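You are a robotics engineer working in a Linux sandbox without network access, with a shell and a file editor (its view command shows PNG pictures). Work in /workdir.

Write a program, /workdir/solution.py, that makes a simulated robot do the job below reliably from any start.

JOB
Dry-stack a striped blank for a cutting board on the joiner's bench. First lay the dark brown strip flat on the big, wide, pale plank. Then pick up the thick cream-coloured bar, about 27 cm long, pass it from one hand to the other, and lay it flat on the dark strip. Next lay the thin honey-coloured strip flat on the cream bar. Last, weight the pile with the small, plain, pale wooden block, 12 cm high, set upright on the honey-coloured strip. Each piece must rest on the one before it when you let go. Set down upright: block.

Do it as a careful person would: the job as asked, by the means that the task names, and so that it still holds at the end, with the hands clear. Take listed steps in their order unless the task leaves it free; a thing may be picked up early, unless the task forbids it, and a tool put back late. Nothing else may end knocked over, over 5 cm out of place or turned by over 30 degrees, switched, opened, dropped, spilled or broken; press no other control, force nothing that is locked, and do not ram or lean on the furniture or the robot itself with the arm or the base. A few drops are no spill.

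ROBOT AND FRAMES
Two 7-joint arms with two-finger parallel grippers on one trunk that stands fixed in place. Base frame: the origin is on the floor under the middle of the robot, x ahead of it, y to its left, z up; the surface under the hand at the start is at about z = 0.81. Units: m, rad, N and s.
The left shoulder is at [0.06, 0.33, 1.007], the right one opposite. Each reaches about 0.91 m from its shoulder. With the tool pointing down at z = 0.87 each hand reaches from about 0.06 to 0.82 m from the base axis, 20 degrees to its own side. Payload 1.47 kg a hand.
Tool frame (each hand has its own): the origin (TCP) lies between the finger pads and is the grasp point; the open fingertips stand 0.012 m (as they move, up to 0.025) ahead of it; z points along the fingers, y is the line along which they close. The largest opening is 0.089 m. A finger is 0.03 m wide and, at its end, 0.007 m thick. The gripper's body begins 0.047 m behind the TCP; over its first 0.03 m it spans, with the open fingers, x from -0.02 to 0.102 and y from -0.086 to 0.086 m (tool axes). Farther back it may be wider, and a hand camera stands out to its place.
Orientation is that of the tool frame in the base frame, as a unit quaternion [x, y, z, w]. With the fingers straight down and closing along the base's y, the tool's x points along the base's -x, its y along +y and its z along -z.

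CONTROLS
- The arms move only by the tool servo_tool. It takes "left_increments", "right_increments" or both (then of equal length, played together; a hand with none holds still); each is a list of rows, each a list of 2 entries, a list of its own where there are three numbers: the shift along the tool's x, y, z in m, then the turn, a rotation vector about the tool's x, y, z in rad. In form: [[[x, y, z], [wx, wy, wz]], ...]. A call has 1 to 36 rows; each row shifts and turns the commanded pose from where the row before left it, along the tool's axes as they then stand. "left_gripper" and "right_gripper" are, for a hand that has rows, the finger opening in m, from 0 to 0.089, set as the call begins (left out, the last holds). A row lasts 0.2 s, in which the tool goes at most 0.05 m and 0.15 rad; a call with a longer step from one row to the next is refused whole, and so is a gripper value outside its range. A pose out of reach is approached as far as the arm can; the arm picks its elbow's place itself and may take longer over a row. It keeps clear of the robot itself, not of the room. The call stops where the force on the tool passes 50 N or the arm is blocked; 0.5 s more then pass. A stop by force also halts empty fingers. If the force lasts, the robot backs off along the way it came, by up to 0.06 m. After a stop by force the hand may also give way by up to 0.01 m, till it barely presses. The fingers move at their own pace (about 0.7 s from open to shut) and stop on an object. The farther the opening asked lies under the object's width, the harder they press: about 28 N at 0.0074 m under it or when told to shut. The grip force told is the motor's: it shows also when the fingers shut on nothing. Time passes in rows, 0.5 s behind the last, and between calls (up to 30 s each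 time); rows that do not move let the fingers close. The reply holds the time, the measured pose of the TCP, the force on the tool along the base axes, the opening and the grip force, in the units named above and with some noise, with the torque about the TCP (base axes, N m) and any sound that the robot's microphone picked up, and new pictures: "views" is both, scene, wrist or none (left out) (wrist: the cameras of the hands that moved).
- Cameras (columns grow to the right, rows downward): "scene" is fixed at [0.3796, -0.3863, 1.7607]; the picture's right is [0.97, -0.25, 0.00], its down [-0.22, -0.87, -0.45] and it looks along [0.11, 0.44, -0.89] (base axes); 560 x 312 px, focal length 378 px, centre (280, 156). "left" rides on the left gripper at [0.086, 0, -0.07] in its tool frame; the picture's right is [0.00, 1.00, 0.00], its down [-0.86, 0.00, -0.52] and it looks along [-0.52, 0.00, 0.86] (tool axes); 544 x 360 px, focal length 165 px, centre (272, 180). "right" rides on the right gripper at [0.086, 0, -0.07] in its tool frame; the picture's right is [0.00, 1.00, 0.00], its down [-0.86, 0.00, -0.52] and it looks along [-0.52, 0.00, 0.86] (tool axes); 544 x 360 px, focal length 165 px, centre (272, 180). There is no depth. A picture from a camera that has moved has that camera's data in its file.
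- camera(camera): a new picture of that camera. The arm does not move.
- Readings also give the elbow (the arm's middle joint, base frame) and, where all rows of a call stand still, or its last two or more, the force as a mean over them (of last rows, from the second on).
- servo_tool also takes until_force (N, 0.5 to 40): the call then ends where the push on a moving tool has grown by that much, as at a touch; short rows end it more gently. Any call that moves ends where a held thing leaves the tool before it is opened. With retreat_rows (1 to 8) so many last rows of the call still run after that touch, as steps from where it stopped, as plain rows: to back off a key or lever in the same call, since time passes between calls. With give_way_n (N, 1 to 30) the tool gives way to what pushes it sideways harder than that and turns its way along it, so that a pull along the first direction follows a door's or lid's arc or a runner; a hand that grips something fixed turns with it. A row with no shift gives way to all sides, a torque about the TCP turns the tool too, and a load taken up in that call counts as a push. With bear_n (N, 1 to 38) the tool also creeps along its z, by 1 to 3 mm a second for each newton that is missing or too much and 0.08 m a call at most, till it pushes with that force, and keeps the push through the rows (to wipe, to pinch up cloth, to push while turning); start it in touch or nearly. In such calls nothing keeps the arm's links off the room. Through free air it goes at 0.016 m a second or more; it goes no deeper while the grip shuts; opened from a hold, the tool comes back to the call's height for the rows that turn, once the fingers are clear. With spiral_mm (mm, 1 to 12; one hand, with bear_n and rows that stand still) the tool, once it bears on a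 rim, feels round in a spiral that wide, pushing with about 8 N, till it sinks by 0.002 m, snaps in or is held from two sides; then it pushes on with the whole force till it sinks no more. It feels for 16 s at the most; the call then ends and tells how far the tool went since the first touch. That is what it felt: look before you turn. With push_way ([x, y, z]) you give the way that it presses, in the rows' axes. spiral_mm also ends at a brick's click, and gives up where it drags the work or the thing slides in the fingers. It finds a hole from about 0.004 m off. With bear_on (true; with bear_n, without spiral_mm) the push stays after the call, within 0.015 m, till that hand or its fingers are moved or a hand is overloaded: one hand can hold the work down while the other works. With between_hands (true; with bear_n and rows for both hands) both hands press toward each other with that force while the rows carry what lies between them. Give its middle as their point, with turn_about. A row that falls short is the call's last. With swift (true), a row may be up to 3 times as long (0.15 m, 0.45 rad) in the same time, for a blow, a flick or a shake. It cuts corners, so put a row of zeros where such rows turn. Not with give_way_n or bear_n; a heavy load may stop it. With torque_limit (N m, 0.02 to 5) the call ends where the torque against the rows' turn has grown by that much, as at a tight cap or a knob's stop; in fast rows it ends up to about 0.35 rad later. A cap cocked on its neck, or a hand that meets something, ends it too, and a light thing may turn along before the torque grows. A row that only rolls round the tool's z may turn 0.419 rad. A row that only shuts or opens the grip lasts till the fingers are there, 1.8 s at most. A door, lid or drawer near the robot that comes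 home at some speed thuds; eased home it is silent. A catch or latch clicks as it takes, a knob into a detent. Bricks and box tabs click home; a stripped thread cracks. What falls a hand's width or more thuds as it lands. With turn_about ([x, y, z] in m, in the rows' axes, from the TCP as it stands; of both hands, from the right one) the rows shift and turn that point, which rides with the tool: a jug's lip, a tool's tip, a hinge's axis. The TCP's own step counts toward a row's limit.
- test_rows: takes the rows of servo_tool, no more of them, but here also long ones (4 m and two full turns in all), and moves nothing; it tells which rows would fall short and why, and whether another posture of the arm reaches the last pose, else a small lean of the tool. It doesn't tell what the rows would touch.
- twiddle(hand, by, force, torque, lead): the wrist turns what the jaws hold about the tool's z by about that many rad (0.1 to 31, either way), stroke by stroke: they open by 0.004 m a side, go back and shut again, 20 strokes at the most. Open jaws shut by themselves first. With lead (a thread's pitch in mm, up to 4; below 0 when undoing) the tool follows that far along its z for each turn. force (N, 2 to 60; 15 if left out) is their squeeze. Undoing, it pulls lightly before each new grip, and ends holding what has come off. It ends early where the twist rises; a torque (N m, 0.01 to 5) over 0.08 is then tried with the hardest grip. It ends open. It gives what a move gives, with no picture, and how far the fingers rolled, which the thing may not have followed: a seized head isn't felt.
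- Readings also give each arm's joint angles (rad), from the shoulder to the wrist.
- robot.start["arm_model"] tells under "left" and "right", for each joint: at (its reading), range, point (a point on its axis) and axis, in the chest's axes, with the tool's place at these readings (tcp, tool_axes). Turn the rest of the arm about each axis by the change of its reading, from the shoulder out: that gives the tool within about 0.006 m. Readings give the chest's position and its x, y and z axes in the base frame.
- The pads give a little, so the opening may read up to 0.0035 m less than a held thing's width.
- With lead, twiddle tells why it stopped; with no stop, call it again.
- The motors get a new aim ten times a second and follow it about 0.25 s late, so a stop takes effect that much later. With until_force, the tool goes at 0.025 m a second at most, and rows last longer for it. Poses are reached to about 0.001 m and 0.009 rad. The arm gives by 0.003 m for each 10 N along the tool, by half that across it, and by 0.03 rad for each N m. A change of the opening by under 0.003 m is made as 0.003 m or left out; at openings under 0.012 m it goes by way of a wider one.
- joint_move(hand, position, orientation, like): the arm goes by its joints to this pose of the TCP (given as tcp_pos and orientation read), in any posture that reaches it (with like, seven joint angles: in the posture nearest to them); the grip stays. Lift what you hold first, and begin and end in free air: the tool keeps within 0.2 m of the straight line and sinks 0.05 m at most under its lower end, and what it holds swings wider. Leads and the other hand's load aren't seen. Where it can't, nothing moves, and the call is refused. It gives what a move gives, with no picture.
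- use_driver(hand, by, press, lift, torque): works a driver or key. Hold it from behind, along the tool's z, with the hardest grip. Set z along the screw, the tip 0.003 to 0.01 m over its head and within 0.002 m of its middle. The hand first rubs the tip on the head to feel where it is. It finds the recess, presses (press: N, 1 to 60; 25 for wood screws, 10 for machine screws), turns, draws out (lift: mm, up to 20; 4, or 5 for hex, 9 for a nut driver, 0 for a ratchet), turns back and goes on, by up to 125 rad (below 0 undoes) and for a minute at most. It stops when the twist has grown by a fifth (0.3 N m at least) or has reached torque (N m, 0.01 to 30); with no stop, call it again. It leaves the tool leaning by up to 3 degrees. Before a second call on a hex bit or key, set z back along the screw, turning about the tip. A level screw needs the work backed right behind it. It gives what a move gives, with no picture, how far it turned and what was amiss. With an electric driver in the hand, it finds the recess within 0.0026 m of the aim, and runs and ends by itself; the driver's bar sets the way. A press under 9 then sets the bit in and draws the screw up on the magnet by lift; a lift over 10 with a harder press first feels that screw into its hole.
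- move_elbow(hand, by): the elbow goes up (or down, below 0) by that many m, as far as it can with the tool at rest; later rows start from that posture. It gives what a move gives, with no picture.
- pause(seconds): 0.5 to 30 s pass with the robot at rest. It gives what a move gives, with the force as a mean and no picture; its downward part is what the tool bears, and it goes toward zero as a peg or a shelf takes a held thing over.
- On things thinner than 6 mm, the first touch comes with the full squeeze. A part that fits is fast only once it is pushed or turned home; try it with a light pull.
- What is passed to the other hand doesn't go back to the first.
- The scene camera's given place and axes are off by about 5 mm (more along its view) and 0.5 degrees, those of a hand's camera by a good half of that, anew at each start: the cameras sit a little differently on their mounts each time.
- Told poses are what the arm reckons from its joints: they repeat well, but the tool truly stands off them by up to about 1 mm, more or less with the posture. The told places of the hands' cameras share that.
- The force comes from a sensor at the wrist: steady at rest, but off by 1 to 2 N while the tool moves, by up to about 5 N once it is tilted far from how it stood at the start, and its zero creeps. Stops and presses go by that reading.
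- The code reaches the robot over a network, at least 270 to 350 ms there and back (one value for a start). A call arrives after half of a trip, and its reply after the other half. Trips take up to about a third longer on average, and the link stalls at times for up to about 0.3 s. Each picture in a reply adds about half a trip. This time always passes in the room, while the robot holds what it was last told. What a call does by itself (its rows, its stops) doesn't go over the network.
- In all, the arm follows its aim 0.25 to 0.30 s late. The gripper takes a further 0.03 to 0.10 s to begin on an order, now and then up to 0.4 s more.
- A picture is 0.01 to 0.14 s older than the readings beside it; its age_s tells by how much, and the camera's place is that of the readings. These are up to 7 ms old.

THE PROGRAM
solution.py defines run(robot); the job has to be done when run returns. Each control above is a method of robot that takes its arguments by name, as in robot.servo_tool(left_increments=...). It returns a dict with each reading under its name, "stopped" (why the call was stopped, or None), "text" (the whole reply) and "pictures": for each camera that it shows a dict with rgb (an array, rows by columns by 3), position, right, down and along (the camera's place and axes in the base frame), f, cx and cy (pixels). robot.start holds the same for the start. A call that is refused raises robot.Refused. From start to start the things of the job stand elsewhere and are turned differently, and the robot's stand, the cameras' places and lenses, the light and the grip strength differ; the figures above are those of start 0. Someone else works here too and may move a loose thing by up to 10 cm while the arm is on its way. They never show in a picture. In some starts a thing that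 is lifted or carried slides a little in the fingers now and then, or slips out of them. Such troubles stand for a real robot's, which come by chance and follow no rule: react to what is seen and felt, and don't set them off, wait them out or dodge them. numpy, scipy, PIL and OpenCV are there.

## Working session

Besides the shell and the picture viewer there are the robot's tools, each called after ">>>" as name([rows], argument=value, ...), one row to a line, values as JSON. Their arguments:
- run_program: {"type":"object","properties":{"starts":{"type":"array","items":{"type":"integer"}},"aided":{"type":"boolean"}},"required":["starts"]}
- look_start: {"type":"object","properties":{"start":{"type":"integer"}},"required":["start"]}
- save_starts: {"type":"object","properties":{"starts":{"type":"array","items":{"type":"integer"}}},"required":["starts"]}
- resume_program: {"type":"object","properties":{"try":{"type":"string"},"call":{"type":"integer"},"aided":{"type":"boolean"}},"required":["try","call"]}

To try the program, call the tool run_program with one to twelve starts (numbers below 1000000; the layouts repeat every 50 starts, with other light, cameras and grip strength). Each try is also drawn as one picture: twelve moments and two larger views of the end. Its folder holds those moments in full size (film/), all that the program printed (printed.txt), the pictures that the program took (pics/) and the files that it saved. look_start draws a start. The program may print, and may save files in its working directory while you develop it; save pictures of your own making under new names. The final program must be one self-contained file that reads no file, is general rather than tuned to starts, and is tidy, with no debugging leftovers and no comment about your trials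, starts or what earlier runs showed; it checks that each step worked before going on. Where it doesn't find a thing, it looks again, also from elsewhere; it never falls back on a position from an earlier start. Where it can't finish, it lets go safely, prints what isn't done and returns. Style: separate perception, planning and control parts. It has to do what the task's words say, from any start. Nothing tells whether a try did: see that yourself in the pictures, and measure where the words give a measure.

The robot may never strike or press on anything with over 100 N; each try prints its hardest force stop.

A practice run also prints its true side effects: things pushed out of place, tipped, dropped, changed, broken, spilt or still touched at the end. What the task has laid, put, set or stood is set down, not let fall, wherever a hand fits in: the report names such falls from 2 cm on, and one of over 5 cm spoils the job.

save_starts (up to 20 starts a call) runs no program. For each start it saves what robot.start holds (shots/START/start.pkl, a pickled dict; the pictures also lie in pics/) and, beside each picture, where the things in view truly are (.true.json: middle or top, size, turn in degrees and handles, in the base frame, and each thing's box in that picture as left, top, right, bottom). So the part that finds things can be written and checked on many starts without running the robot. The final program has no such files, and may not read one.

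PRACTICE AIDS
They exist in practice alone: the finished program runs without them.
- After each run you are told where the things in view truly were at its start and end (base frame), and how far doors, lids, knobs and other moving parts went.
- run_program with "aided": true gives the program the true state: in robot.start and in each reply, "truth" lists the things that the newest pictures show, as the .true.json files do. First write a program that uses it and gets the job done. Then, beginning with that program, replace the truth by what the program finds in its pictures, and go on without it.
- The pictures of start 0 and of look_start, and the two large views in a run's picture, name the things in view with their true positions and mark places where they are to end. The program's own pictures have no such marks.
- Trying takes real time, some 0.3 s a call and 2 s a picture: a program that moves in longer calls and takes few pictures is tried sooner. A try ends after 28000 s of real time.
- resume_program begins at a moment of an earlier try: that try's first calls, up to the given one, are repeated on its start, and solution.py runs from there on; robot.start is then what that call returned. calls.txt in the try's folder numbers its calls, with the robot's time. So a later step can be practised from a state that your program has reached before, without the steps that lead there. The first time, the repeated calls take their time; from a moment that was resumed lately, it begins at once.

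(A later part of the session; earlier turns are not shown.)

View /workdir/v/a.png

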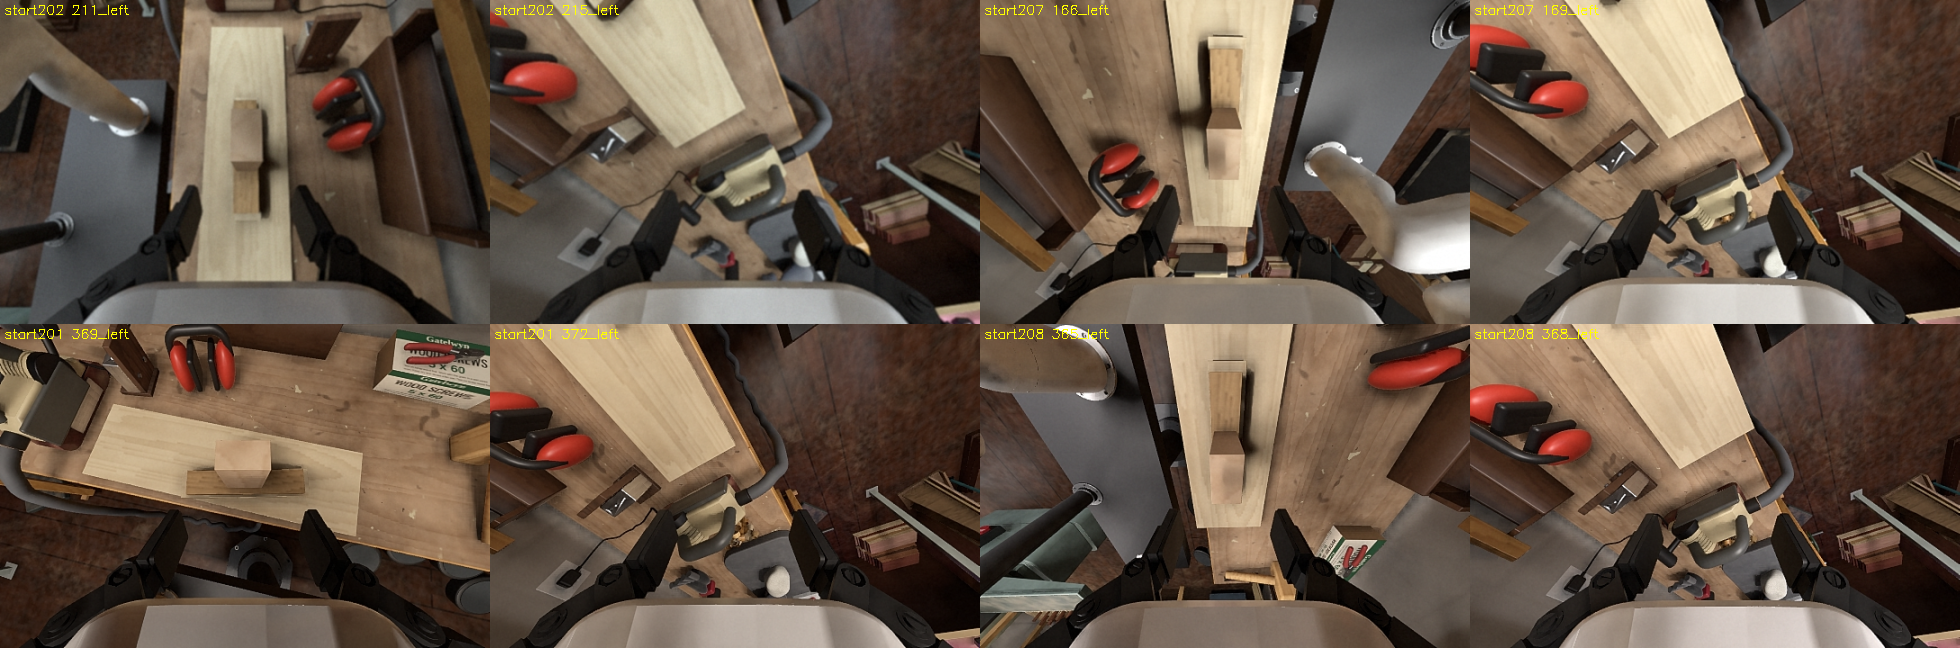

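```bash
cd /workdir && cat build.sh && wc -l src/*.py && cat src/00_head.py src/10_geometry.py src/20_perception.py
```

```text
#!/bin/sh
cd /workdir; cat src/*.py > solution.py
[ "$1" = final ] || cat dev_tail.py >> solution.py
[ "$1" = fault ] && cat dev_fault.py >> solution.py
python3 -c "import ast;ast.parse(open('solution.py').read())" && wc -l solution.py
   54 src/00_head.py
  258 src/10_geometry.py
  385 src/20_perception.py
  202 src/25_scene.py
  366 src/30_planning.py
  105 src/40_control.py
  386 src/50_job.py
 1756 total
"""Dry-stack a cutting-board blank: dark strip, cream bar, honey strip, block.

The file has five parts:
  geometry    poses, boxes and the shape of the arms
  perception  finds the pieces and the clutter in the pictures of the hand cameras
  planning    chooses grasps and paths by simulating the arms
  control     drives the robot
  job         the steps in their order, each checked before the next
"""
from contextlib import suppress
from copy import copy
from dataclasses import dataclass, replace
from functools import cache
from itertools import product

import cv2
import numpy as np
from scipy import fft, ndimage, optimize
from scipy.spatial.transform import Rotation

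HANDS = ("left", "right")
SIDE = {"left": 1.0, "right": -1.0}
OTHER = {"left": "right", "right": "left"}
UP = np.array([0.0, 0.0, 1.0])
WIDE_OPEN = 0.089

BENCH_Z = 0.81
BENCH_AREA = ((0.14, 1.00), (-0.62, 0.80))      # x and y range that is searched and mapped
NEAREST_BENCH_FRONT = 0.24                      # x of the bench's front edge, till it has been measured
BENCH_DEPTH = 0.61                              # from the front edge to the wall
RACK_SETBACK, RACK_Z = 0.335, 1.16              # the timber rack overhangs all beyond this, above this height


@dataclass(frozen=True)
class Piece:
    """A wooden cuboid. `tint` is its colour against the plank's: log brightness, redness, saturation."""
    name: str
    size: tuple
    tint: tuple
    tint_spread: tuple


PLANK = Piece("plank", (0.66, 0.20, 0.020), (0.0, 0.0, 0.0), (0.45, 0.04, 0.03))
WALNUT = Piece("dark strip", (0.28, 0.05, 0.014), (-0.75, 0.149, 0.015), (0.45, 0.05, 0.06))
BAR = Piece("cream bar", (0.27, 0.06, 0.022), (0.0, 0.0, 0.0), (0.55, 0.04, 0.03))
OAK = Piece("honey strip", (0.24, 0.05, 0.014), (-0.37, -0.06, 0.127), (0.55, 0.05, 0.04))
BLOCK = Piece("block", (0.07, 0.04, 0.120), (-0.20, 0.052, 0.025), (0.90, 0.05, 0.04))
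PILE = (PLANK, WALNUT, BAR, OAK, BLOCK)         # from the bottom up; the last size of each ends vertical


class Trouble(Exception):
    """A step went wrong in a way that a fresh look and another try may mend."""


# ======================================================================================
# Geometry. Poses are 4 x 4 matrices; most functions also take stacks of them.
# ======================================================================================

def pose_of(position=(0.0, 0.0, 0.0), rotation=np.eye(3)):
    position, rotation = np.asarray(position, float), np.asarray(rotation, float)
    pose = np.zeros(np.broadcast_shapes(position.shape[:-1], rotation.shape[:-2]) + (4, 4))
    pose[..., :3, :3], pose[..., :3, 3], pose[..., 3, 3] = rotation, position, 1.0
    return pose


def transposed(matrix):
    return np.swapaxes(matrix, -1, -2)


def inverse(pose):
    rotation = transposed(pose[..., :3, :3])
    return pose_of(-(rotation @ pose[..., :3, 3:])[..., 0], rotation)


def transform(pose, points):
    return points @ transposed(pose[..., :3, :3]) + pose[..., None, :3, 3]


def turn(vector):
    """Rotation matrices of rotation vectors."""
    vector = np.asarray(vector, float)
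    return Rotation.from_rotvec(vector.reshape(-1, 3)).as_matrix().reshape(vector.shape[:-1] + (3, 3))


def turn_vector(rotation):
    """Rotation vectors of rotation matrices."""
    return Rotation.from_matrix(rotation.reshape(-1, 3, 3)).as_rotvec().reshape(rotation.shape[:-1])


def yaw_turn(angle):
    return turn(np.multiply.outer(angle, UP))


def shifted(pose, shift):
    return pose_of(pose[..., :3, 3] + shift, pose[..., :3, :3])


def twisted(pose, twist):
    """The pose shifted and turned about its own origin, both in the base frame's axes."""
    return pose_of(pose[:3, 3] + twist[..., :3], turn(twist[..., 3:]) @ pose[:3, :3])


def unit(vectors):
    return vectors / np.maximum(np.linalg.norm(vectors, axis=-1, keepdims=True), 1e-9)


def swing_between(first, last):
    """Rotation vectors of the shortest turns that take unit vectors onto others."""
    normal = np.cross(first, last)
    angle = np.arctan2(np.linalg.norm(normal, axis=-1), np.sum(first * last, axis=-1))
    return unit(normal) * angle[..., None]


def backed(pose, distance):
    """A tool pose drawn back along its fingers."""
    return shifted(pose, -np.asarray(distance) * pose[..., :3, 2])


def tool_rotation(heading, lean, spin):
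    """Fingers leaning from straight down towards `heading`; spin 0 has the camera under them (degrees)."""
    heading, lean, spin = np.radians([heading, lean, spin])
    return yaw_turn(heading) @ turn([0.0, np.pi - lean, 0.0]) @ yaw_turn(-spin)


@dataclass(frozen=True, eq=False)
class Box:
    """A piece at a pose."""
    piece: Piece
    pose: np.ndarray

    @property
    def centre(self):
        return self.pose[:3, 3]

    @property
    def axes(self):
        return self.pose[:3, :3]

    @property
    def half(self):
        return np.array(self.piece.size) / 2

    @property
    def vertical(self):
        """Index of the axis that is nearest to the vertical."""
        return int(np.argmax(np.abs(self.axes[2])))

    @property
    def long_way(self):
        """The longer of the two level axes."""
        return self.axes[:, np.argmax(self.half * (np.arange(3) != self.vertical))]

    @property
    def tilt(self):
        """Angle from the attitude that the piece has in the pile."""
        return np.arccos(min(1.0, abs(self.axes[2, 2])))

    @property
    def bottom(self):
        return self.centre[2] - np.abs(self.axes[2]) @ self.half

    @property
    def top(self):
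        return self.centre[2] + np.abs(self.axes[2]) @ self.half

    @property
    def level_axes(self):
        """The axes as they would stand with the box lying evenly on its lowest face."""
        upward = self.axes[:, self.vertical] * np.sign(self.axes[2, self.vertical])
        return turn(swing_between(upward, UP)) @ self.axes

    @property
    def corners(self):
        return transform(self.pose, self.half * list(product((-1, 1), repeat=3)))

    def at(self, pose):
        return replace(self, pose=pose)

    def named_like(self, other):
        """The same box, with its axes given the senses that are nearest to another's."""
        senses = np.array([(1, 1, 1), (1, -1, -1), (-1, 1, -1), (-1, -1, 1)])
        return self.at(pose_of(self.centre, self.axes * senses[np.argmax(senses @ np.diag(self.axes.T @ other.axes))]))

    def distance(self, points):
        """Signed distance of points from the surface."""
        beyond = np.abs(np.tensordot(self.axes, points - self.centre, (0, -1))).T - self.half
        x, y, z = beyond.T
        outside = np.sqrt(np.maximum(x, 0.0) ** 2 + np.maximum(y, 0.0) ** 2 + np.maximum(z, 0.0) ** 2)
        return outside + np.minimum(np.maximum(np.maximum(x, y), z), 0.0)

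    def hides(self, eye, points):
        """Whether the box lies between `eye` and each point."""
        origin, way = (eye - self.centre) @ self.axes, (points - eye) @ self.axes
        way = np.where(np.abs(way) < 1e-9, 1e-9, way)
        near, far = (-self.half - origin) / way, (self.half - origin) / way
        enters, leaves = np.minimum(near, far).max(axis=-1), np.maximum(near, far).min(axis=-1)
        return (enters < leaves) & (leaves > 0.0) & (enters < 0.99)

    def edge_points(self, spacing, margin=0.0):
        """Points on the twelve edges in the box's frame, and the index of the axis each edge follows."""
        points, follows = [], []
        for axis in range(3):
            reach = self.half[axis] - margin
            steps = np.linspace(-reach, reach, max(2, int(2 * reach / spacing) + 1))
            for signs in product((-1, 1), repeat=2):
                edge = np.tile(np.insert(signs, axis, 0) * self.half, (len(steps), 1))
                edge[:, axis] = steps
                points.append(edge)
                follows += [axis] * len(steps)
        return np.concatenate(points), np.array(follows)


def gap_between(first, second):
    """How far a box has moved: the mean way from each of its corners to the nearest of the other's."""
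    return np.linalg.norm(first.corners[:, None] - second.corners, axis=2).min(axis=1).mean()


def finger_advance(opening):
    """How far the linkage has carried the fingers forward from where they stand when wide open."""
    sideways = 0.0355 - (WIDE_OPEN - np.asarray(opening)) / 2
    return np.sqrt(0.055 ** 2 - sideways ** 2) - 0.042


def fingertip_depth(opening):
    return 0.012 + finger_advance(opening)


@cache
def hand_spheres(opening):
    """The hand as rows of x, y, z, radius in the tool frame."""
    gap, ahead = opening / 2, finger_advance(opening)
    blades = [(edge * (0.015 - radius), gap + radius, z + ahead, radius) for edge in (-1, 0, 1)
              for z, radius in ((0.0084, 0.0036), (-0.001, 0.0062), (-0.016, 0.008))]
    links = [(0.0, gap + 0.014, ahead - 0.036, 0.015), (0.0, gap + 0.027, ahead - 0.052, 0.016),
             (0.0, 0.045, -0.078, 0.026), (0.0, 0.018, -0.070, 0.023), (0.0, 0.025, -0.110, 0.036)]
    middle = [(0.086, 0.0, -0.072, 0.024), (0.055, 0.0, -0.110, 0.020), (0.0, 0.0, -0.145, 0.041),
              (-0.048, 0.0, -0.120, 0.027), (-0.048, 0.0, -0.160, 0.027), (0.0, 0.0, -0.195, 0.043),
              (0.0, 0.0, -0.257, 0.050)]
    mirror = np.array([1, -1, 1, 1])
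    return np.concatenate([blades, blades * mirror, links, links * mirror, middle])


class Arm:
    """Kinematics and bulk of one arm, for whole stacks of joint vectors."""

    # Link, then x, y, z from the shoulder with all joints of the left arm at zero, then radius.
    BULK = np.array([
        (2, 0.052, 0.000, 0.293, 0.060), (3, 0.052, -0.050, 0.293, 0.052), (3, -0.025, -0.020, 0.340, 0.057),
        (3, -0.025, 0.000, 0.410, 0.050), (3, -0.025, 0.000, 0.470, 0.048), (4, -0.025, 0.025, 0.510, 0.045),
        (4, -0.025, 0.055, 0.555, 0.038), (4, -0.025, 0.060, 0.595, 0.038), (4, -0.025, 0.050, 0.635, 0.044),
        (5, -0.025, -0.020, 0.635, 0.048), (5, -0.065, -0.010, 0.650, 0.050)])

    def __init__(self, hand, start):
        model = start["arm_model"][hand]
        chest = pose_of(start["chest position"], np.transpose(start["chest axes"]))
        self.points = transform(chest, np.array(model["point"], float))
        self.axes = unit(np.array(model["axis"], float) @ chest[:3, :3].T)
        self.tool = chest @ pose_of(model["tcp"], Rotation.from_matrix(np.transpose(model["tool_axes"])).as_matrix())
        self.at, self.limits = np.array(model["at"]), np.array(model["range"])
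        self.shoulder = self.points[0]
        self.bulk_links = self.BULK[:, 0].astype(int)
        at_zero = self.shoulder + self.BULK[:, 1:4] * (1.0, SIDE[hand], 1.0)
        self.bulk = transform(inverse(self.links(np.zeros(7))[self.bulk_links]), at_zero[:, None])
        self.column = [(*self.shoulder[:2], self.shoulder[2] + z, 0.075) for z in (-0.18, -0.09, 0.0)]

    def links(self, joints):
        """How each link has moved from where the model has it."""
        turns = turn((joints - self.at)[..., None] * self.axes)
        links = pose_of(self.points - (turns @ self.points[..., None])[..., 0], turns)
        for k in range(1, 7):
            links[..., k, :, :] = links[..., k - 1, :, :] @ links[..., k, :, :]
        return links

    def tool_pose(self, joints):
        return self.links(joints)[..., 6, :, :] @ self.tool

    def spheres(self, joints):
        """Rows of x, y, z, radius from the elbow to the wrist."""
        centres = transform(self.links(joints)[..., self.bulk_links, :, :], self.bulk)[..., 0, :]
        return np.concatenate([centres, np.broadcast_to(self.BULK[:, 4:], centres.shape[:-1] + (1,))], axis=-1)

    def strain(self, joints, miss):
        """Cost of standing near a joint's end, stretched out, with the wrist bent backwards, or off the goal."""
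        play = np.minimum(joints - self.limits[:, 0], self.limits[:, 1] - joints).min(axis=1)
        return (1.5 * np.maximum(1 - play / 0.25, 0.0) ** 2 + 8 * np.maximum(0.85 - joints[:, 3], 0.0)
                + 1.5 * np.clip(0.4 - joints[:, 5], 0.0, 0.6) + 2000 * np.maximum(miss - 0.002, 0.0))

    def follow(self, joints, targets):
        """Joints after a small step to the target poses with least joint motion, and the miss in metres."""
        free = np.ones(joints.shape)
        for _ in range(3):
            links = self.links(joints)
            tool = links[:, 6] @ self.tool
            spin = targets[:, :3, :3] @ transposed(tool[:, :3, :3])
            error = np.concatenate([targets[:, :3, 3] - tool[:, :3, 3],
                                    (spin - transposed(spin))[:, (2, 0, 1), (1, 2, 0)] / 2], axis=1)
            axes = (links[..., :3, :3] @ self.axes[..., None])[..., 0]
            levers = tool[:, None, :3, 3] - transform(links, self.points[:, None])[:, :, 0]
            columns = np.concatenate([np.cross(axes, levers), axes], axis=2) * free[..., None]
            step = columns @ np.linalg.solve(transposed(columns) @ columns + 2e-5 * np.eye(6), error[..., None])
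            wanted = joints + np.clip(step[..., 0], -0.5, 0.5)
            joints = np.clip(wanted, *self.limits.T)
            free *= joints == wanted
        return joints, np.linalg.norm(error * (1, 1, 1, 0.2, 0.2, 0.2), axis=1)


def placed_spheres(pose, spheres):
    """Rows of x, y, z, radius carried from a pose's frame into the base frame."""
    centres = transform(pose, spheres[..., :3])
    return np.concatenate([centres, np.broadcast_to(spheres[..., 3:], centres.shape[:-1] + (1,))], axis=-1)


# ======================================================================================
# Perception. Pieces are found by the outline and tint of their top face, then fitted by all
# their edges. The same fit corrects the camera mounts. Clutter comes from stereo.
# ======================================================================================

CHANNEL_WEIGHTS = np.float32([1.0, 2.5, 2.5])
TINT_AXES = np.float32([[1, 0, 0], [0, 1, -1], [0.09, 0.5, 0.5]])              # shade deepens every colour a little
ON_A_SURFACE = np.eye(6)[[0, 1, 5]] * np.array([[0.02], [0.02], [0.2]])       # twists, scaled to their spread
ANYHOW = np.diag([0.02, 0.02, 0.02, 0.2, 0.2, 0.2])
ATTITUDES = turn(np.pi / 2 * np.array([[0, -1, 0], [1, 0, 0], [0, 0, 0]]))    # with the first, second, third size up
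WIDE_REACHES = (0.012, 0.010, 0.008, 0.007)                                   # of the first steps of a rough fit
NARROW_REACHES = (0.006, 0.004, 0.003, 0.002, 0.002)
LEANS = 0.5 * np.array([(0, 0), (1, 0), (-1, 0), (0, 1), (0, -1)])            # about a box's two level axes
< truncated lines 340-419 >
...)
        for box in boxes:
            pixels, depth = self.project(transform(box.pose, box.edge_points(0.02)[0]))
            if (depth > 0.02).any():
                cv2.fillConvexPoly(covered, cv2.convexHull(np.int32(pixels[depth > 0.02])), 1)
        return cv2.dilate(covered, np.ones((11, 11), np.uint8)) > 0

    def likeness(self, piece, pixels):
        """How well the colour at these pixels fits the piece, from 0 to 1."""
        off = lookup(self.tints, pixels) - self.camera.white - np.float32(piece.tint)
        return np.exp(-0.5 * ((off / np.float32(piece.tint_spread)) ** 2).sum(axis=-1))

    def _without_robot(self, tool, opening, other_arm):
        clear = np.zeros(self.colour.shape[:2], np.uint8)
        clear[2:-2, 2:-2] = 1
        gap, ahead = opening / 2, finger_advance(opening)
        blade = [(gap, 0.012), (gap + 0.007, 0.012), (gap, -0.034), (gap + 0.016, -0.030)]
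        link = [(gap, -0.034), (gap + 0.020, -0.026), (gap + 0.040, -0.048), (gap + 0.030, -0.066), (0.012, -0.066)]
        parts = [[(x, side * y, z + ahead) for x in (-0.016, 0.016) for y, z in outline]
                 for side in (-1, 1) for outline in (blade, link)]
        parts.append(list(product((-0.02, 0.02), (-0.045, 0.045), (-0.044, -0.08))))
        for corners in parts:
            pixels = self.project(transform(tool, np.array(corners)))[0]
            cv2.fillConvexPoly(clear, cv2.convexHull(np.round(pixels).astype(np.int32)), 0)
        ways = unit(self.rays()).astype(np.float32)
        for *centre, radius in other_arm:
            towards = centre - self.eye
            clear[ways @ towards.astype(np.float32) > np.sqrt(max(towards @ towards - radius ** 2, 0.0))] = 0
        return cv2.erode(clear, np.ones((9, 9), np.uint8)).astype(np.float32)


def balance_white(views):
    """Take the palest wide patch on the front of the bench, the plank, as each camera's reference colour."""
    x, y = np.meshgrid(np.arange(0.25, 0.62, 0.005), np.arange(-0.2, 0.6, 0.005))
    points = np.dstack([x, y, np.full(x.shape, BENCH_Z + PLANK.size[2])]).reshape(-1, 3)
    for camera in {view.camera for view in views}:
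        colours = np.concatenate([lookup(view.tints, view.project(points[view.shows(points)])[0])
                                  for view in views if view.camera is camera])
        camera.white = np.median(colours[colours[:, 0] > np.percentile(colours[:, 0], 65)], axis=0)


@dataclass
class Outline:
    """Points on those edges of a box that one view shows, with the edges' normals in the picture."""
    local: np.ndarray
    follows: np.ndarray
    normals: np.ndarray

    @classmethod
    def of(cls, box, view, others):
        local, follows = box.edge_points(0.008, margin=0.003)
        eye = (view.eye - box.centre) @ box.axes
        facing = (np.sign(local) * (eye - local) > 0.002) & (np.arange(3) != follows[:, None])
        points = transform(box.pose, local)
        keep = facing.any(axis=1) & view.shows(points, others)
        points, follows = points[keep], follows[keep]
        along = unit(view.project(points + 0.001 * box.axes.T[follows])[0] - view.project(points)[0])
        return cls(local[keep], follows, along[:, ::-1] * (1, -1))

    def strength(self, view, poses):
        """Edge strength at each point, for one pose of the box or a stack of them."""
        return edge_strength(lookup(view.edges, view.project(transform(poses, self.local))[0]), self.normals)


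def edge_misses(box, view, others, reach):
    """Where the pictured edges lie off the box's: points, pixel gradients, misses in pixels, weights."""
    outline = Outline.of(box, view, others)
    points = transform(box.pose, outline.local)
    pixels, depth = view.project(points)
    radius = np.maximum(reach * view.f / depth, 1.5)[:, None]
    offsets = radius * np.linspace(-1.5, 1.5, 25)
    normals = outline.normals[:, None]
    strength = edge_strength(lookup(view.edges, pixels[:, None] + offsets[..., None] * normals), normals)
    peaks = (strength[:, 1:-1] >= strength[:, :-2]) & (strength[:, 1:-1] >= strength[:, 2:])
    merit = np.pad(peaks, ((0, 0), (1, 1))) * strength * np.exp(-(offsets / radius) ** 2)
    best = merit.argmax(axis=1)[:, None]
    around = strength ** 4 * (np.abs(offsets - np.take_along_axis(offsets, best, 1)) < 1.2) + 1e-12
    misses = (around * offsets).sum(axis=1) / around.sum(axis=1)
    slant = ((pixels - view.middle) * outline.normals).sum(axis=1)
    gradients = np.column_stack([view.f * outline.normals, -slant]) / depth[:, None] @ view.pose[:3, :3].T
    return points, gradients, misses, merit.max(axis=1, initial=0.0) ** 2


def fit_edges(boxes, views, freedom, others=(), reaches=NARROW_REACHES, cameras=()):
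    """Move the boxes by the twists in `freedom`, and the mounts of `cameras`, till their edges fit."""
    size = len(freedom)
    shared = len(boxes) * size
    values = np.concatenate([np.zeros(shared), *(camera.mount / MOUNT_SPREAD for camera in cameras)])
    fitted = list(boxes)
    for reach in reaches:
        normal, pull = np.eye(len(values)), -values
        for (k, box), view in product(enumerate(fitted), views):
            around = [*others, *fitted[:k], *fitted[k + 1:]]
            points, gradients, misses, weights = edge_misses(box, view, around, reach)
            rows = np.zeros((len(points), len(values)))
            rows[:, k * size:(k + 1) * size] = np.hstack(
                [gradients, np.cross(points - box.centre, gradients)]) @ freedom.T
            if view.camera in cameras:
                first, axes = shared + 6 * cameras.index(view.camera), view.pose[:3, :3]
                rows[:, first:first + 6] = -np.hstack(
                    [gradients @ axes, np.cross(points - view.eye, gradients) @ axes]) * MOUNT_SPREAD
            normal += 0.5 * (rows.T * weights) @ rows
            pull = pull + 0.5 * (rows.T * weights) @ misses
        values = values + np.linalg.solve(normal, pull)
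        fitted = [box.at(twisted(box.pose, values[k * size:(k + 1) * size] @ freedom)) for k, box in enumerate(boxes)]
        for camera, mount in zip(cameras, values[shared:].reshape(-1, 6)):
            camera.mount = mount * MOUNT_SPREAD
    return fitted


@dataclass(frozen=True)
class Evidence:
    """How well pictures bear out a box: mean edge strength, fit of tint, share of its top rim in view."""
    edges: float
    tint: float
    seen: float

    @property
    def score(self):
        return self.edges * min(1.0, 0.3 + self.tint) * min(1.0, 0.5 + self.seen)

    @property
    def convincing(self):
        return self.score > 0.17

    @property
    def sure(self):
        return self.score > 0.33

    @property
    def certain(self):
        return self.score > 0.42

    def beats(self, other):
        return self.score > 1.2 * other.score


def weigh(box, views, others=()):
    rim, _ = box.edge_points(0.01)
    rim = rim[rim[:, box.vertical] * np.sign(box.axes[2, box.vertical]) > box.half[box.vertical] * 0.99]
    inside = rim * np.where(np.arange(3) == box.vertical, 1.0, 0.6)
    rim, inside = transform(box.pose, rim), transform(box.pose, inside)
    sums, counts, tints, seen = np.zeros(3), np.zeros(3), [], np.zeros(len(rim), bool)
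    for view in views:
        outline = Outline.of(box, view, others)
        sums += np.bincount(outline.follows, outline.strength(view, box.pose), 3)
        counts += np.bincount(outline.follows, minlength=3)
        from_above = unit(view.eye - inside)[:, 2] > 0.1
        tints.append(view.likeness(box.piece, view.project(inside[view.shows(inside, others) & from_above])[0]))
        seen |= view.shows(rim, others)
    tints, shares = np.concatenate(tints), np.sqrt(counts)       # short edges must not be outvoted by long ones
    edges = shares @ (sums / (counts + 1)) / (shares.sum() + 1e-9)
    return Evidence(edges, (tints.sum() + 0.5) / (len(tints) + 1), seen.mean())


def weigh_all(boxes, views):
    return [weigh(box, views, [other for other in boxes if other is not box]) for box in boxes]


def vertical_edges(feet, height, views):
    """For each foot point, how strongly the pictures show an upright edge of this height on it."""
    total, looks = 0.0, 3.0
    for view in views:
        way = unit(view.project(feet + height * UP)[0] - view.project(feet)[0])
        for share in (0.2, 0.45, 0.7, 0.9):
            points = feet + share * height * UP
            seen = view.shows(points)
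            total = total + seen * edge_strength(lookup(view.edges, view.project(points)[0]), way[..., ::-1] * (1, -1))
            looks = looks + seen
    return total / looks


def top_face_candidates(piece, attitude, floor, views, area, others, count):
    """The likeliest boxes for a piece that rests in `attitude` at height `floor` within `area`."""
    step, headings = 0.004, np.radians(np.arange(0.0, 180.0, 3.0))
    length, width, height = np.abs(attitude) @ piece.size
    x, y = np.meshgrid(*(np.arange(low, high, step) for low, high in area))
    points = np.dstack([x, y, np.full(x.shape, floor + height)])
    tensor, tint, looks = np.zeros(x.shape + (3,), np.float32), np.zeros(x.shape, np.float32), 0.0
    for view in views:
        pixels, depth = view.project(points)
        weight = (view.shows(points, others) * np.minimum(1.0, 0.3 / depth)).astype(np.float32)
        tensor += weight[..., None] * edge_tensor(lookup(view.colour, pixels))
        tint += weight * view.likeness(piece, pixels)
        looks = looks + weight
    tensor, tint, seen = tensor / (looks[..., None] + 0.5), tint / (looks + 1e-6), np.float32(looks > 0)
    foot = np.dstack([x, y, np.full(x.shape, floor + 0.006)])
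    for box in others:
        taken = box.distance(foot) < 0
        tint[taken], seen[taken] = -2.0, 1.0

    span = int(np.hypot(length, width) / 2 / step) + 5
    shape = [fft.next_fast_len(max(size + span, 2 * span + 1), real=True) for size in seen.shape]

    def spectrum(image):
        return fft.rfft2(np.float32(image), shape)

    def mean_under(mask, image_spectrum):
        """The mean of an image over the seen part of a symmetric mask, wherever that is laid."""
        kernel = spectrum(mask / mask.sum())
        total, share = (np.roll(fft.irfft2(layer * kernel, shape), (-span, -span), (0, 1))[:len(x), :x.shape[1]]
                        for layer in (image_spectrum, seen_spectrum))
        return total / (share + 0.25)

    seen_spectrum, tint_spectrum, halo = spectrum(seen), spectrum(tint), spectrum(np.maximum(tint, 0.0))
    posts = spectrum(vertical_edges(foot, height, views)) if height > 0.05 else None
    offsets = np.dstack(np.meshgrid(*[np.arange(-span, span + 1) * step] * 2))
    scores = []
    for heading in headings:
        along, across = np.float32(yaw_turn(heading).T[:2, :2])
        past_end, past_side = np.abs(offsets @ along) - length / 2, np.abs(offsets @ across) - width / 2
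        past = np.maximum(past_end, past_side)
        sides, ends = (np.maximum(1 - np.abs(edge) / step, 0) * (past < step) for edge in (past_side, past_end))
        score = (mean_under(sides, spectrum(edge_strength(tensor, across)))
                 + 0.6 * mean_under(ends, spectrum(edge_strength(tensor, along))))
        if posts is None:
            score -= 0.3 * mean_under((past > step) & (past < 4 * step), halo)
        else:
            score += 1.5 * mean_under(sides * ends, posts)
        fill = mean_under(past < -step, tint_spectrum)
        scores.append(score * np.clip(0.3 + 2 * fill, 0.0, 1.0) + 0.6 * fill)
    best, heading = np.max(scores, axis=0), headings[np.argmax(scores, axis=0)]
    peaks = np.flatnonzero(best == ndimage.maximum_filter(best, size=7))
    return [Box(piece, pose_of((x.flat[k], y.flat[k], floor + height / 2), yaw_turn(heading.flat[k]) @ attitude))
            for k in peaks[np.argsort(-best.flat[peaks])[:count]]]


def slide_lengthwise(box, views, others, reach):
    """The long edges don't fix a strip along its length: put it where its end edges show best."""
    shifts = np.arange(-reach, reach + 1e-4, 0.001)
    poses = shifted(box.pose, shifts[:, None] * box.axes[:, np.argmax(box.half)])
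    total = -np.abs(shifts)
    for view in views:
        outline = Outline.of(box, view, others)
        total += outline.strength(view, poses)[:, outline.follows != np.argmax(box.half)].sum(axis=1)
    return box.at(poses[np.argmax(total)])


def refine(box, views, others, freedom=ON_A_SURFACE, slide=0.03):
    box, = fit_edges([box], views, freedom, others, reaches=(0.006, 0.004, 0.003))
    if box.vertical != np.argmax(box.half):
        box = slide_lengthwise(box, views, others, slide)
    return fit_edges([box], views, freedom, others, reaches=(0.003, 0.002, 0.002))[0]


def ranked(boxes, views, others):
    """The boxes, each with its evidence, in the order in which the pictures bear them out."""
    return sorted(((box, weigh(box, views, others)) for box in boxes), key=lambda pair: -pair[1].score)


def best_of(boxes, views, others):
    return ranked(boxes, views, others)[0]


def search(piece, views, others, area=BENCH_AREA, attitude=np.eye(3), floor=BENCH_Z, count=5):
    """The likeliest boxes for a resting piece, each with its evidence, the best first."""
    boxes = top_face_candidates(piece, attitude, floor, views, area, others, count)
    return ranked([refine(box, views, others) for box in boxes], views, others)


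def calibrate(choices, views, cameras, rng):
    """Fit each list of boxes together with the camera mounts, and keep the list and the mounts that fit best.

    Edges that run close together can mislead a fit, so each starts from the mounts learnt so far and from guesses.
    """
    def mount(mounts):
        for camera, value in zip(cameras, mounts):
            camera.mount = value

    def outcome(boxes, mounts):
        mount(mounts)
        boxes = fit_edges(boxes, views, ON_A_SURFACE, reaches=WIDE_REACHES + NARROW_REACHES, cameras=cameras)
        return sum(each.score for each in weigh_all(boxes, views)), boxes, [camera.mount for camera in cameras]

    starts = [[camera.mount for camera in cameras], *(0.5 * MOUNT_SPREAD * rng.normal(size=(2, len(cameras), 6)))]
    _, boxes, mounts = max((outcome(*pair) for pair in product(choices, starts)), key=lambda parts: parts[0])
    mount(mounts)
    return boxes


def find_pieces(views, cameras):
    """Search the bench for all pieces, the plainest first; each one found sharpens the camera mounts."""
    balance_white(views)
    found, rng = [], np.random.default_rng(0)
    for piece in PILE:
        best, *rest = search(piece, views, found)
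        rivals = [box for box, evidence in rest if evidence.score > 0.7 * best[1].score
                  and gap_between(box, best[0]) > 0.03]
        found = calibrate([[*found, box] for box in (best[0], *rivals)], views, cameras, rng)
    found = [refine(box, views, [other for other in found if other is not box]) for box in found]
    return calibrate([found], views, cameras, rng)
```

```bash
cd /workdir && cat src/25_scene.py
```

```text
def settled(box, others):
    """The box as it would come to rest, at its place and heading, on the bench and on the others."""
    order = [axis for axis in range(3) if axis != box.vertical]
    level = box.level_axes
    spans = [np.linspace(-1, 1, int(box.half[axis] / 0.002)) * (box.half[axis] - 0.003) for axis in order]
    under = np.array(list(product(*spans))) @ level.T[order]
    floor = np.full(len(under), BENCH_Z)
    for other in others:
        if other.top < box.bottom + 0.05:
            at_its_height = (box.centre + under) * (1, 1, 0) + other.centre[2] * UP
            floor = np.where(other.distance(at_its_height) < 0, np.maximum(floor, other.top), floor)
    plane = optimize.linprog(UP, A_ub=-(under + UP), b_ub=-floor, bounds=(None, None)).x
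    normal = unit(np.append(-plane[:2], 1.0))
    height = plane[2] + box.half[box.vertical] / normal[2]
    return box.at(pose_of((*box.centre[:2], height), turn(swing_between(UP, normal)) @ level))


def area_round(box, radius):
    """The x and y range that holds the box wherever it lies within `radius` of its place."""
    reach = radius + np.hypot(*np.sort(box.half)[1:])
    return [(middle - reach, middle + reach) for middle in box.centre[:2]]


def relocate(box, views, others):
    """Find a box again where it was or, on strong evidence alone, pushed some way over the same surface."""
    stayed = best_of([refine(box, views, others, slide=slide) for slide in (0.0, 0.03, 0.11)], views, others)
    if stayed[1].sure:
        return stayed
    area = area_round(box, PUSH_REACH)
    moved, evidence = search(box.piece, views, others, area, ATTITUDES[box.vertical], box.bottom, count=3)[0]
    if evidence.sure and evidence.beats(stayed[1]) and gap_between(moved, box) < PUSH_REACH + 0.02:
        return moved.named_like(box), evidence
    return stayed


def nudge(box, views, others):
    """A resting box corrected from close by, and its evidence. Its far end is too aslant to correct it lengthwise."""
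    freedom = np.array([[*0.001 * box.long_way, 0, 0, 0], [*0.01 * np.cross(UP, box.long_way), 0, 0, 0],
                        [0, 0, 0, *0.03 * UP]])
    return best_of(fit_edges([box], views, freedom, others), views, others)


def gripped(box, tool, views, others):
    """A held box corrected for sliding and tipping between the pads, and its evidence.

    A strip's ends show too poorly from the hand to tell a slide along it, and it lies as safely with one.
    """
    across, lengthwise = tool[:3, 1], box.axes[:, np.argmax(box.half)]
    sideways, play = np.cross(across, lengthwise), 0.01 if box.piece is BLOCK else 0.001
    freedom = np.kron(np.eye(2), [across, lengthwise, sideways]) * [[0.002], [play], [0.01], [0.15], [0.02], [0.02]]
    slides = [0.0, *(0.012 * np.kron([[1], [-1]], [lengthwise, sideways]) if box.piece is BLOCK else [])]
    return best_of([fit_edges([box.at(shifted(box.pose, slide))], views, freedom, others)[0] for slide in slides],
                   views, others)


def has_room(box, others):
    """Whether a box reaches neither into the bench nor into another."""
    points = transform(box.pose, box.edge_points(0.01)[0])
    return box.bottom > BENCH_Z - 0.004 and all(other.distance(points).min() > -0.004 for other in others)


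def find_fallen(piece, views, others, area):
    """Search an area for a piece that may have toppled, and may lie or lean on the others or on the clutter."""
    attitudes = ATTITUDES if piece is BLOCK else ATTITUDES[2:]
    highest = max(BENCH_Z + 0.04, *(box.top for box in others if box.piece is not BLOCK))
    resting, propped = [], []
    for attitude, floor in product(attitudes, np.arange(BENCH_Z, highest + 0.01, 0.018)):
        standing = np.abs(attitude[2]) @ piece.size > 0.1       # then its top is found, and may hang over the others
        for box in top_face_candidates(piece, attitude, floor, views, area, () if standing else others, 2):
            leans = turn(LEANS @ np.delete(box.axes.T, box.vertical, axis=0))
            poses = pose_of(box.centre + standing * box.half[2] * (UP - leans @ UP), leans @ box.axes)
            propped += [fit_edges([box.at(pose)], views, ANYHOW, others, WIDE_REACHES)[0] for pose in poses]
            box, = fit_edges([settled(box, others)], views, ON_A_SURFACE, others, WIDE_REACHES)
            resting.append(settled(refine(settled(box, others), views, others), others))
    propped = [refine(box, views, others, ANYHOW) for box, _ in ranked(propped, views, others)[:8]]
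    resting = best_of(resting, views, others)
    propped = best_of([resting[0], *(box for box in propped if has_room(box, others))], views, others)
    return propped if propped[1].beats(resting[1]) else resting


def fallen_from(box, before):
    """The box with its third axis told from its opposite: it still points up, or away from the foot it toppled over."""
    away = (box.centre - before.centre) * (1, 1, 0) if before.vertical == 2 else before.axes[:, 2]
    sense = np.copysign(1.0, box.axes[:, 2] @ (UP if box.vertical == 2 else away))
    return box.at(pose_of(box.centre, box.axes * (1.0, sense, sense)))


def find_again(box, views, others):
    """Find a piece after a setback: at its last place, else fallen near that, else on the best evidence anywhere."""
    best = relocate(box, views, others)
    if not best[1].certain:
        fallen, evidence = find_fallen(box.piece, views, others, area_round(box, FALL_REACH))
        if evidence.sure and evidence.beats(best[1]):
            best = fallen_from(fallen, box), evidence
    if not best[1].sure:
        fallen, evidence = find_fallen(box.piece, views, others, BENCH_AREA)
        if evidence.certain:
            best = fallen_from(fallen, box), evidence
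    return best


def bench_front(views, boxes):
    """The x of the bench's front edge, where the dark floor gives way to the lighter top."""
    x, y = np.meshgrid(np.arange(0.18, 0.42, 0.003), np.arange(-0.45, 0.70, 0.01), indexing="ij")
    points = np.dstack([x, y, np.full(x.shape, BENCH_Z)])
    rise, looks = 0.0, 50
    for view in views:
        brightness, seen = lookup(view.tints, view.project(points)[0])[..., 0], view.shows(points, boxes)
        seen = seen[4:] & seen[:-4]
        rise, looks = rise + (seen * (brightness[4:] - brightness[:-4])).sum(axis=1), looks + seen.sum(axis=1)
    rise = rise / looks
    return x[rise.argmax() + 2, 0] if rise.max() > 0.4 else NEAREST_BENCH_FRONT


def smoothed_costs(costs, small_step=0.15, jump=1.5):
    """Semi-global matching: add to each cost that of the best profile leading to it from four sides."""
    total = np.zeros_like(costs)
    for axis in (0, 1):
        lines = np.moveaxis(costs, axis, 0)
        count = lines.shape[1]
        lines = np.concatenate([lines, lines[::-1]], axis=1)
        for k in range(1, len(lines)):
            before = lines[k - 1] - lines[k - 1].min(axis=-1, keepdims=True)
            stepped = cv2.erode(before, np.ones((1, 3), np.uint8)) + small_step
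            lines[k] += np.minimum(np.minimum(before, stepped), jump)
        total += np.moveaxis(lines[:, :count] + lines[::-1, count:], 0, axis)
    return total


def stereo_heights(view, partners):
    """At half resolution, the height of what each pixel shows, and whether that is sure."""
    def halved(source):
        return cv2.resize(np.dstack([source.colour, source.clear]), None, fx=0.5, fy=0.5, interpolation=cv2.INTER_AREA)

    def plane_to_picture(source, height):
        lens = np.column_stack([np.eye(3, 2) * source.f / 2, np.append(source.middle / 2 - 0.25, 1.0)])
        return lens @ source.pose[:3, :3].T @ np.column_stack([np.eye(3, 2), height * UP - source.eye])

    def detail(image, local_share=1.0):
        return cv2.transform(np.abs(image - local_share * cv2.blur(image, (5, 5))), np.float32([[1, 2, 2, 0]]))

    own, theirs = halved(view), [halved(partner) for partner in partners]
    contrast = cv2.blur(detail(own), (5, 5)) + 0.04
    levels, costs = BENCH_Z + np.arange(-0.008, 0.21, 0.008), []
    for level in levels:
        total = looks = np.zeros_like(contrast)
        for partner, image in zip(partners, theirs):
            warp = plane_to_picture(view, level) @ np.linalg.inv(plane_to_picture(partner, level))
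            warped = cv2.warpPerspective(image, warp, own.shape[1::-1])
            shown = warped[..., 3] * own[..., 3] > 0.99
            total, looks = total + shown * np.minimum(detail(warped - own, 0.8) / contrast, 1.0), looks + shown
        costs.append((cv2.blur(total, (3, 3)) + 0.1) / (cv2.blur(looks, (3, 3)) + 0.2))
    costs = smoothed_costs(np.dstack(costs))
    heights = levels[costs.argmin(axis=2)]
    rival = np.where(np.abs(levels - heights[..., None]) > 0.04, costs, np.inf).min(axis=2)
    downward = unit(view.rays()[::2, ::2])[..., 2] < -0.2
    return heights, (rival - costs.min(axis=2) > 0.6) & (own[..., 3] > 0.99) & downward


class Clutter:
    """All that stands on the bench besides the pieces, as a height map with its distance field."""

    STEP = 0.01
    CORNER = np.array([BENCH_AREA[0][0], BENCH_AREA[1][0], BENCH_Z])
    SHAPE = (*(round((high - low) / 0.01) for low, high in BENCH_AREA), 36)

    def __init__(self, heights):
        self.heights = np.broadcast_to(heights, self.SHAPE[:2])
        solid = self.cells()[..., 2] < self.heights[..., None]
        solid[0, 0, 0] = True
        depth = ndimage.distance_transform_edt(solid)
        self.field = self.STEP * np.where(solid, 0.5 - depth, ndimage.distance_transform_edt(~solid) - 0.5)

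    @classmethod
    def cells(cls):
        return cls.CORNER + cls.STEP * (np.moveaxis(np.indices(cls.SHAPE), 0, -1) + 0.5)

    @classmethod
    def seen_in(cls, views, boxes):
        """A cell is filled where the views that put a surface there outvote those that see through it."""
        cells = cls.cells()[:, :, 3:18]
        filled, empty = np.zeros((2, *cells.shape[:3]))
        for view in views:
            partners = [other for other in views if other is not view and other.camera is view.camera
                        and other.pose[:3, 2] @ view.pose[:3, 2] > 0.9]
            if not partners:
                continue
            heights, sure = stereo_heights(view, partners)
            sure &= ~view.covered_by(boxes)[::2, ::2]
            height, voting = np.moveaxis(lookup(np.float32(np.dstack([heights, sure])), view.project(cells)[0] / 2), -1, 0)
            above = np.where(voting > 0.99, cells[..., 2] - height, -1.0)
            empty += above > 0.012
            filled += (above < 0.005) & (above > -0.025)
        lumps, count = ndimage.label((filled >= 2) & (filled >= 0.7 * empty))
        standing = np.bincount(lumps[:, :, :7].ravel(), minlength=count + 1) >= 12
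        return cls((standing[lumps] * (lumps > 0) * (cells[..., 2] + cls.STEP / 2)).max(axis=2))

    def distance(self, points):
        index = np.clip((points - self.CORNER) / self.STEP, 0, np.subtract(self.SHAPE, 1)).astype(int)
        return self.field[index[..., 0], index[..., 1], index[..., 2]]
```

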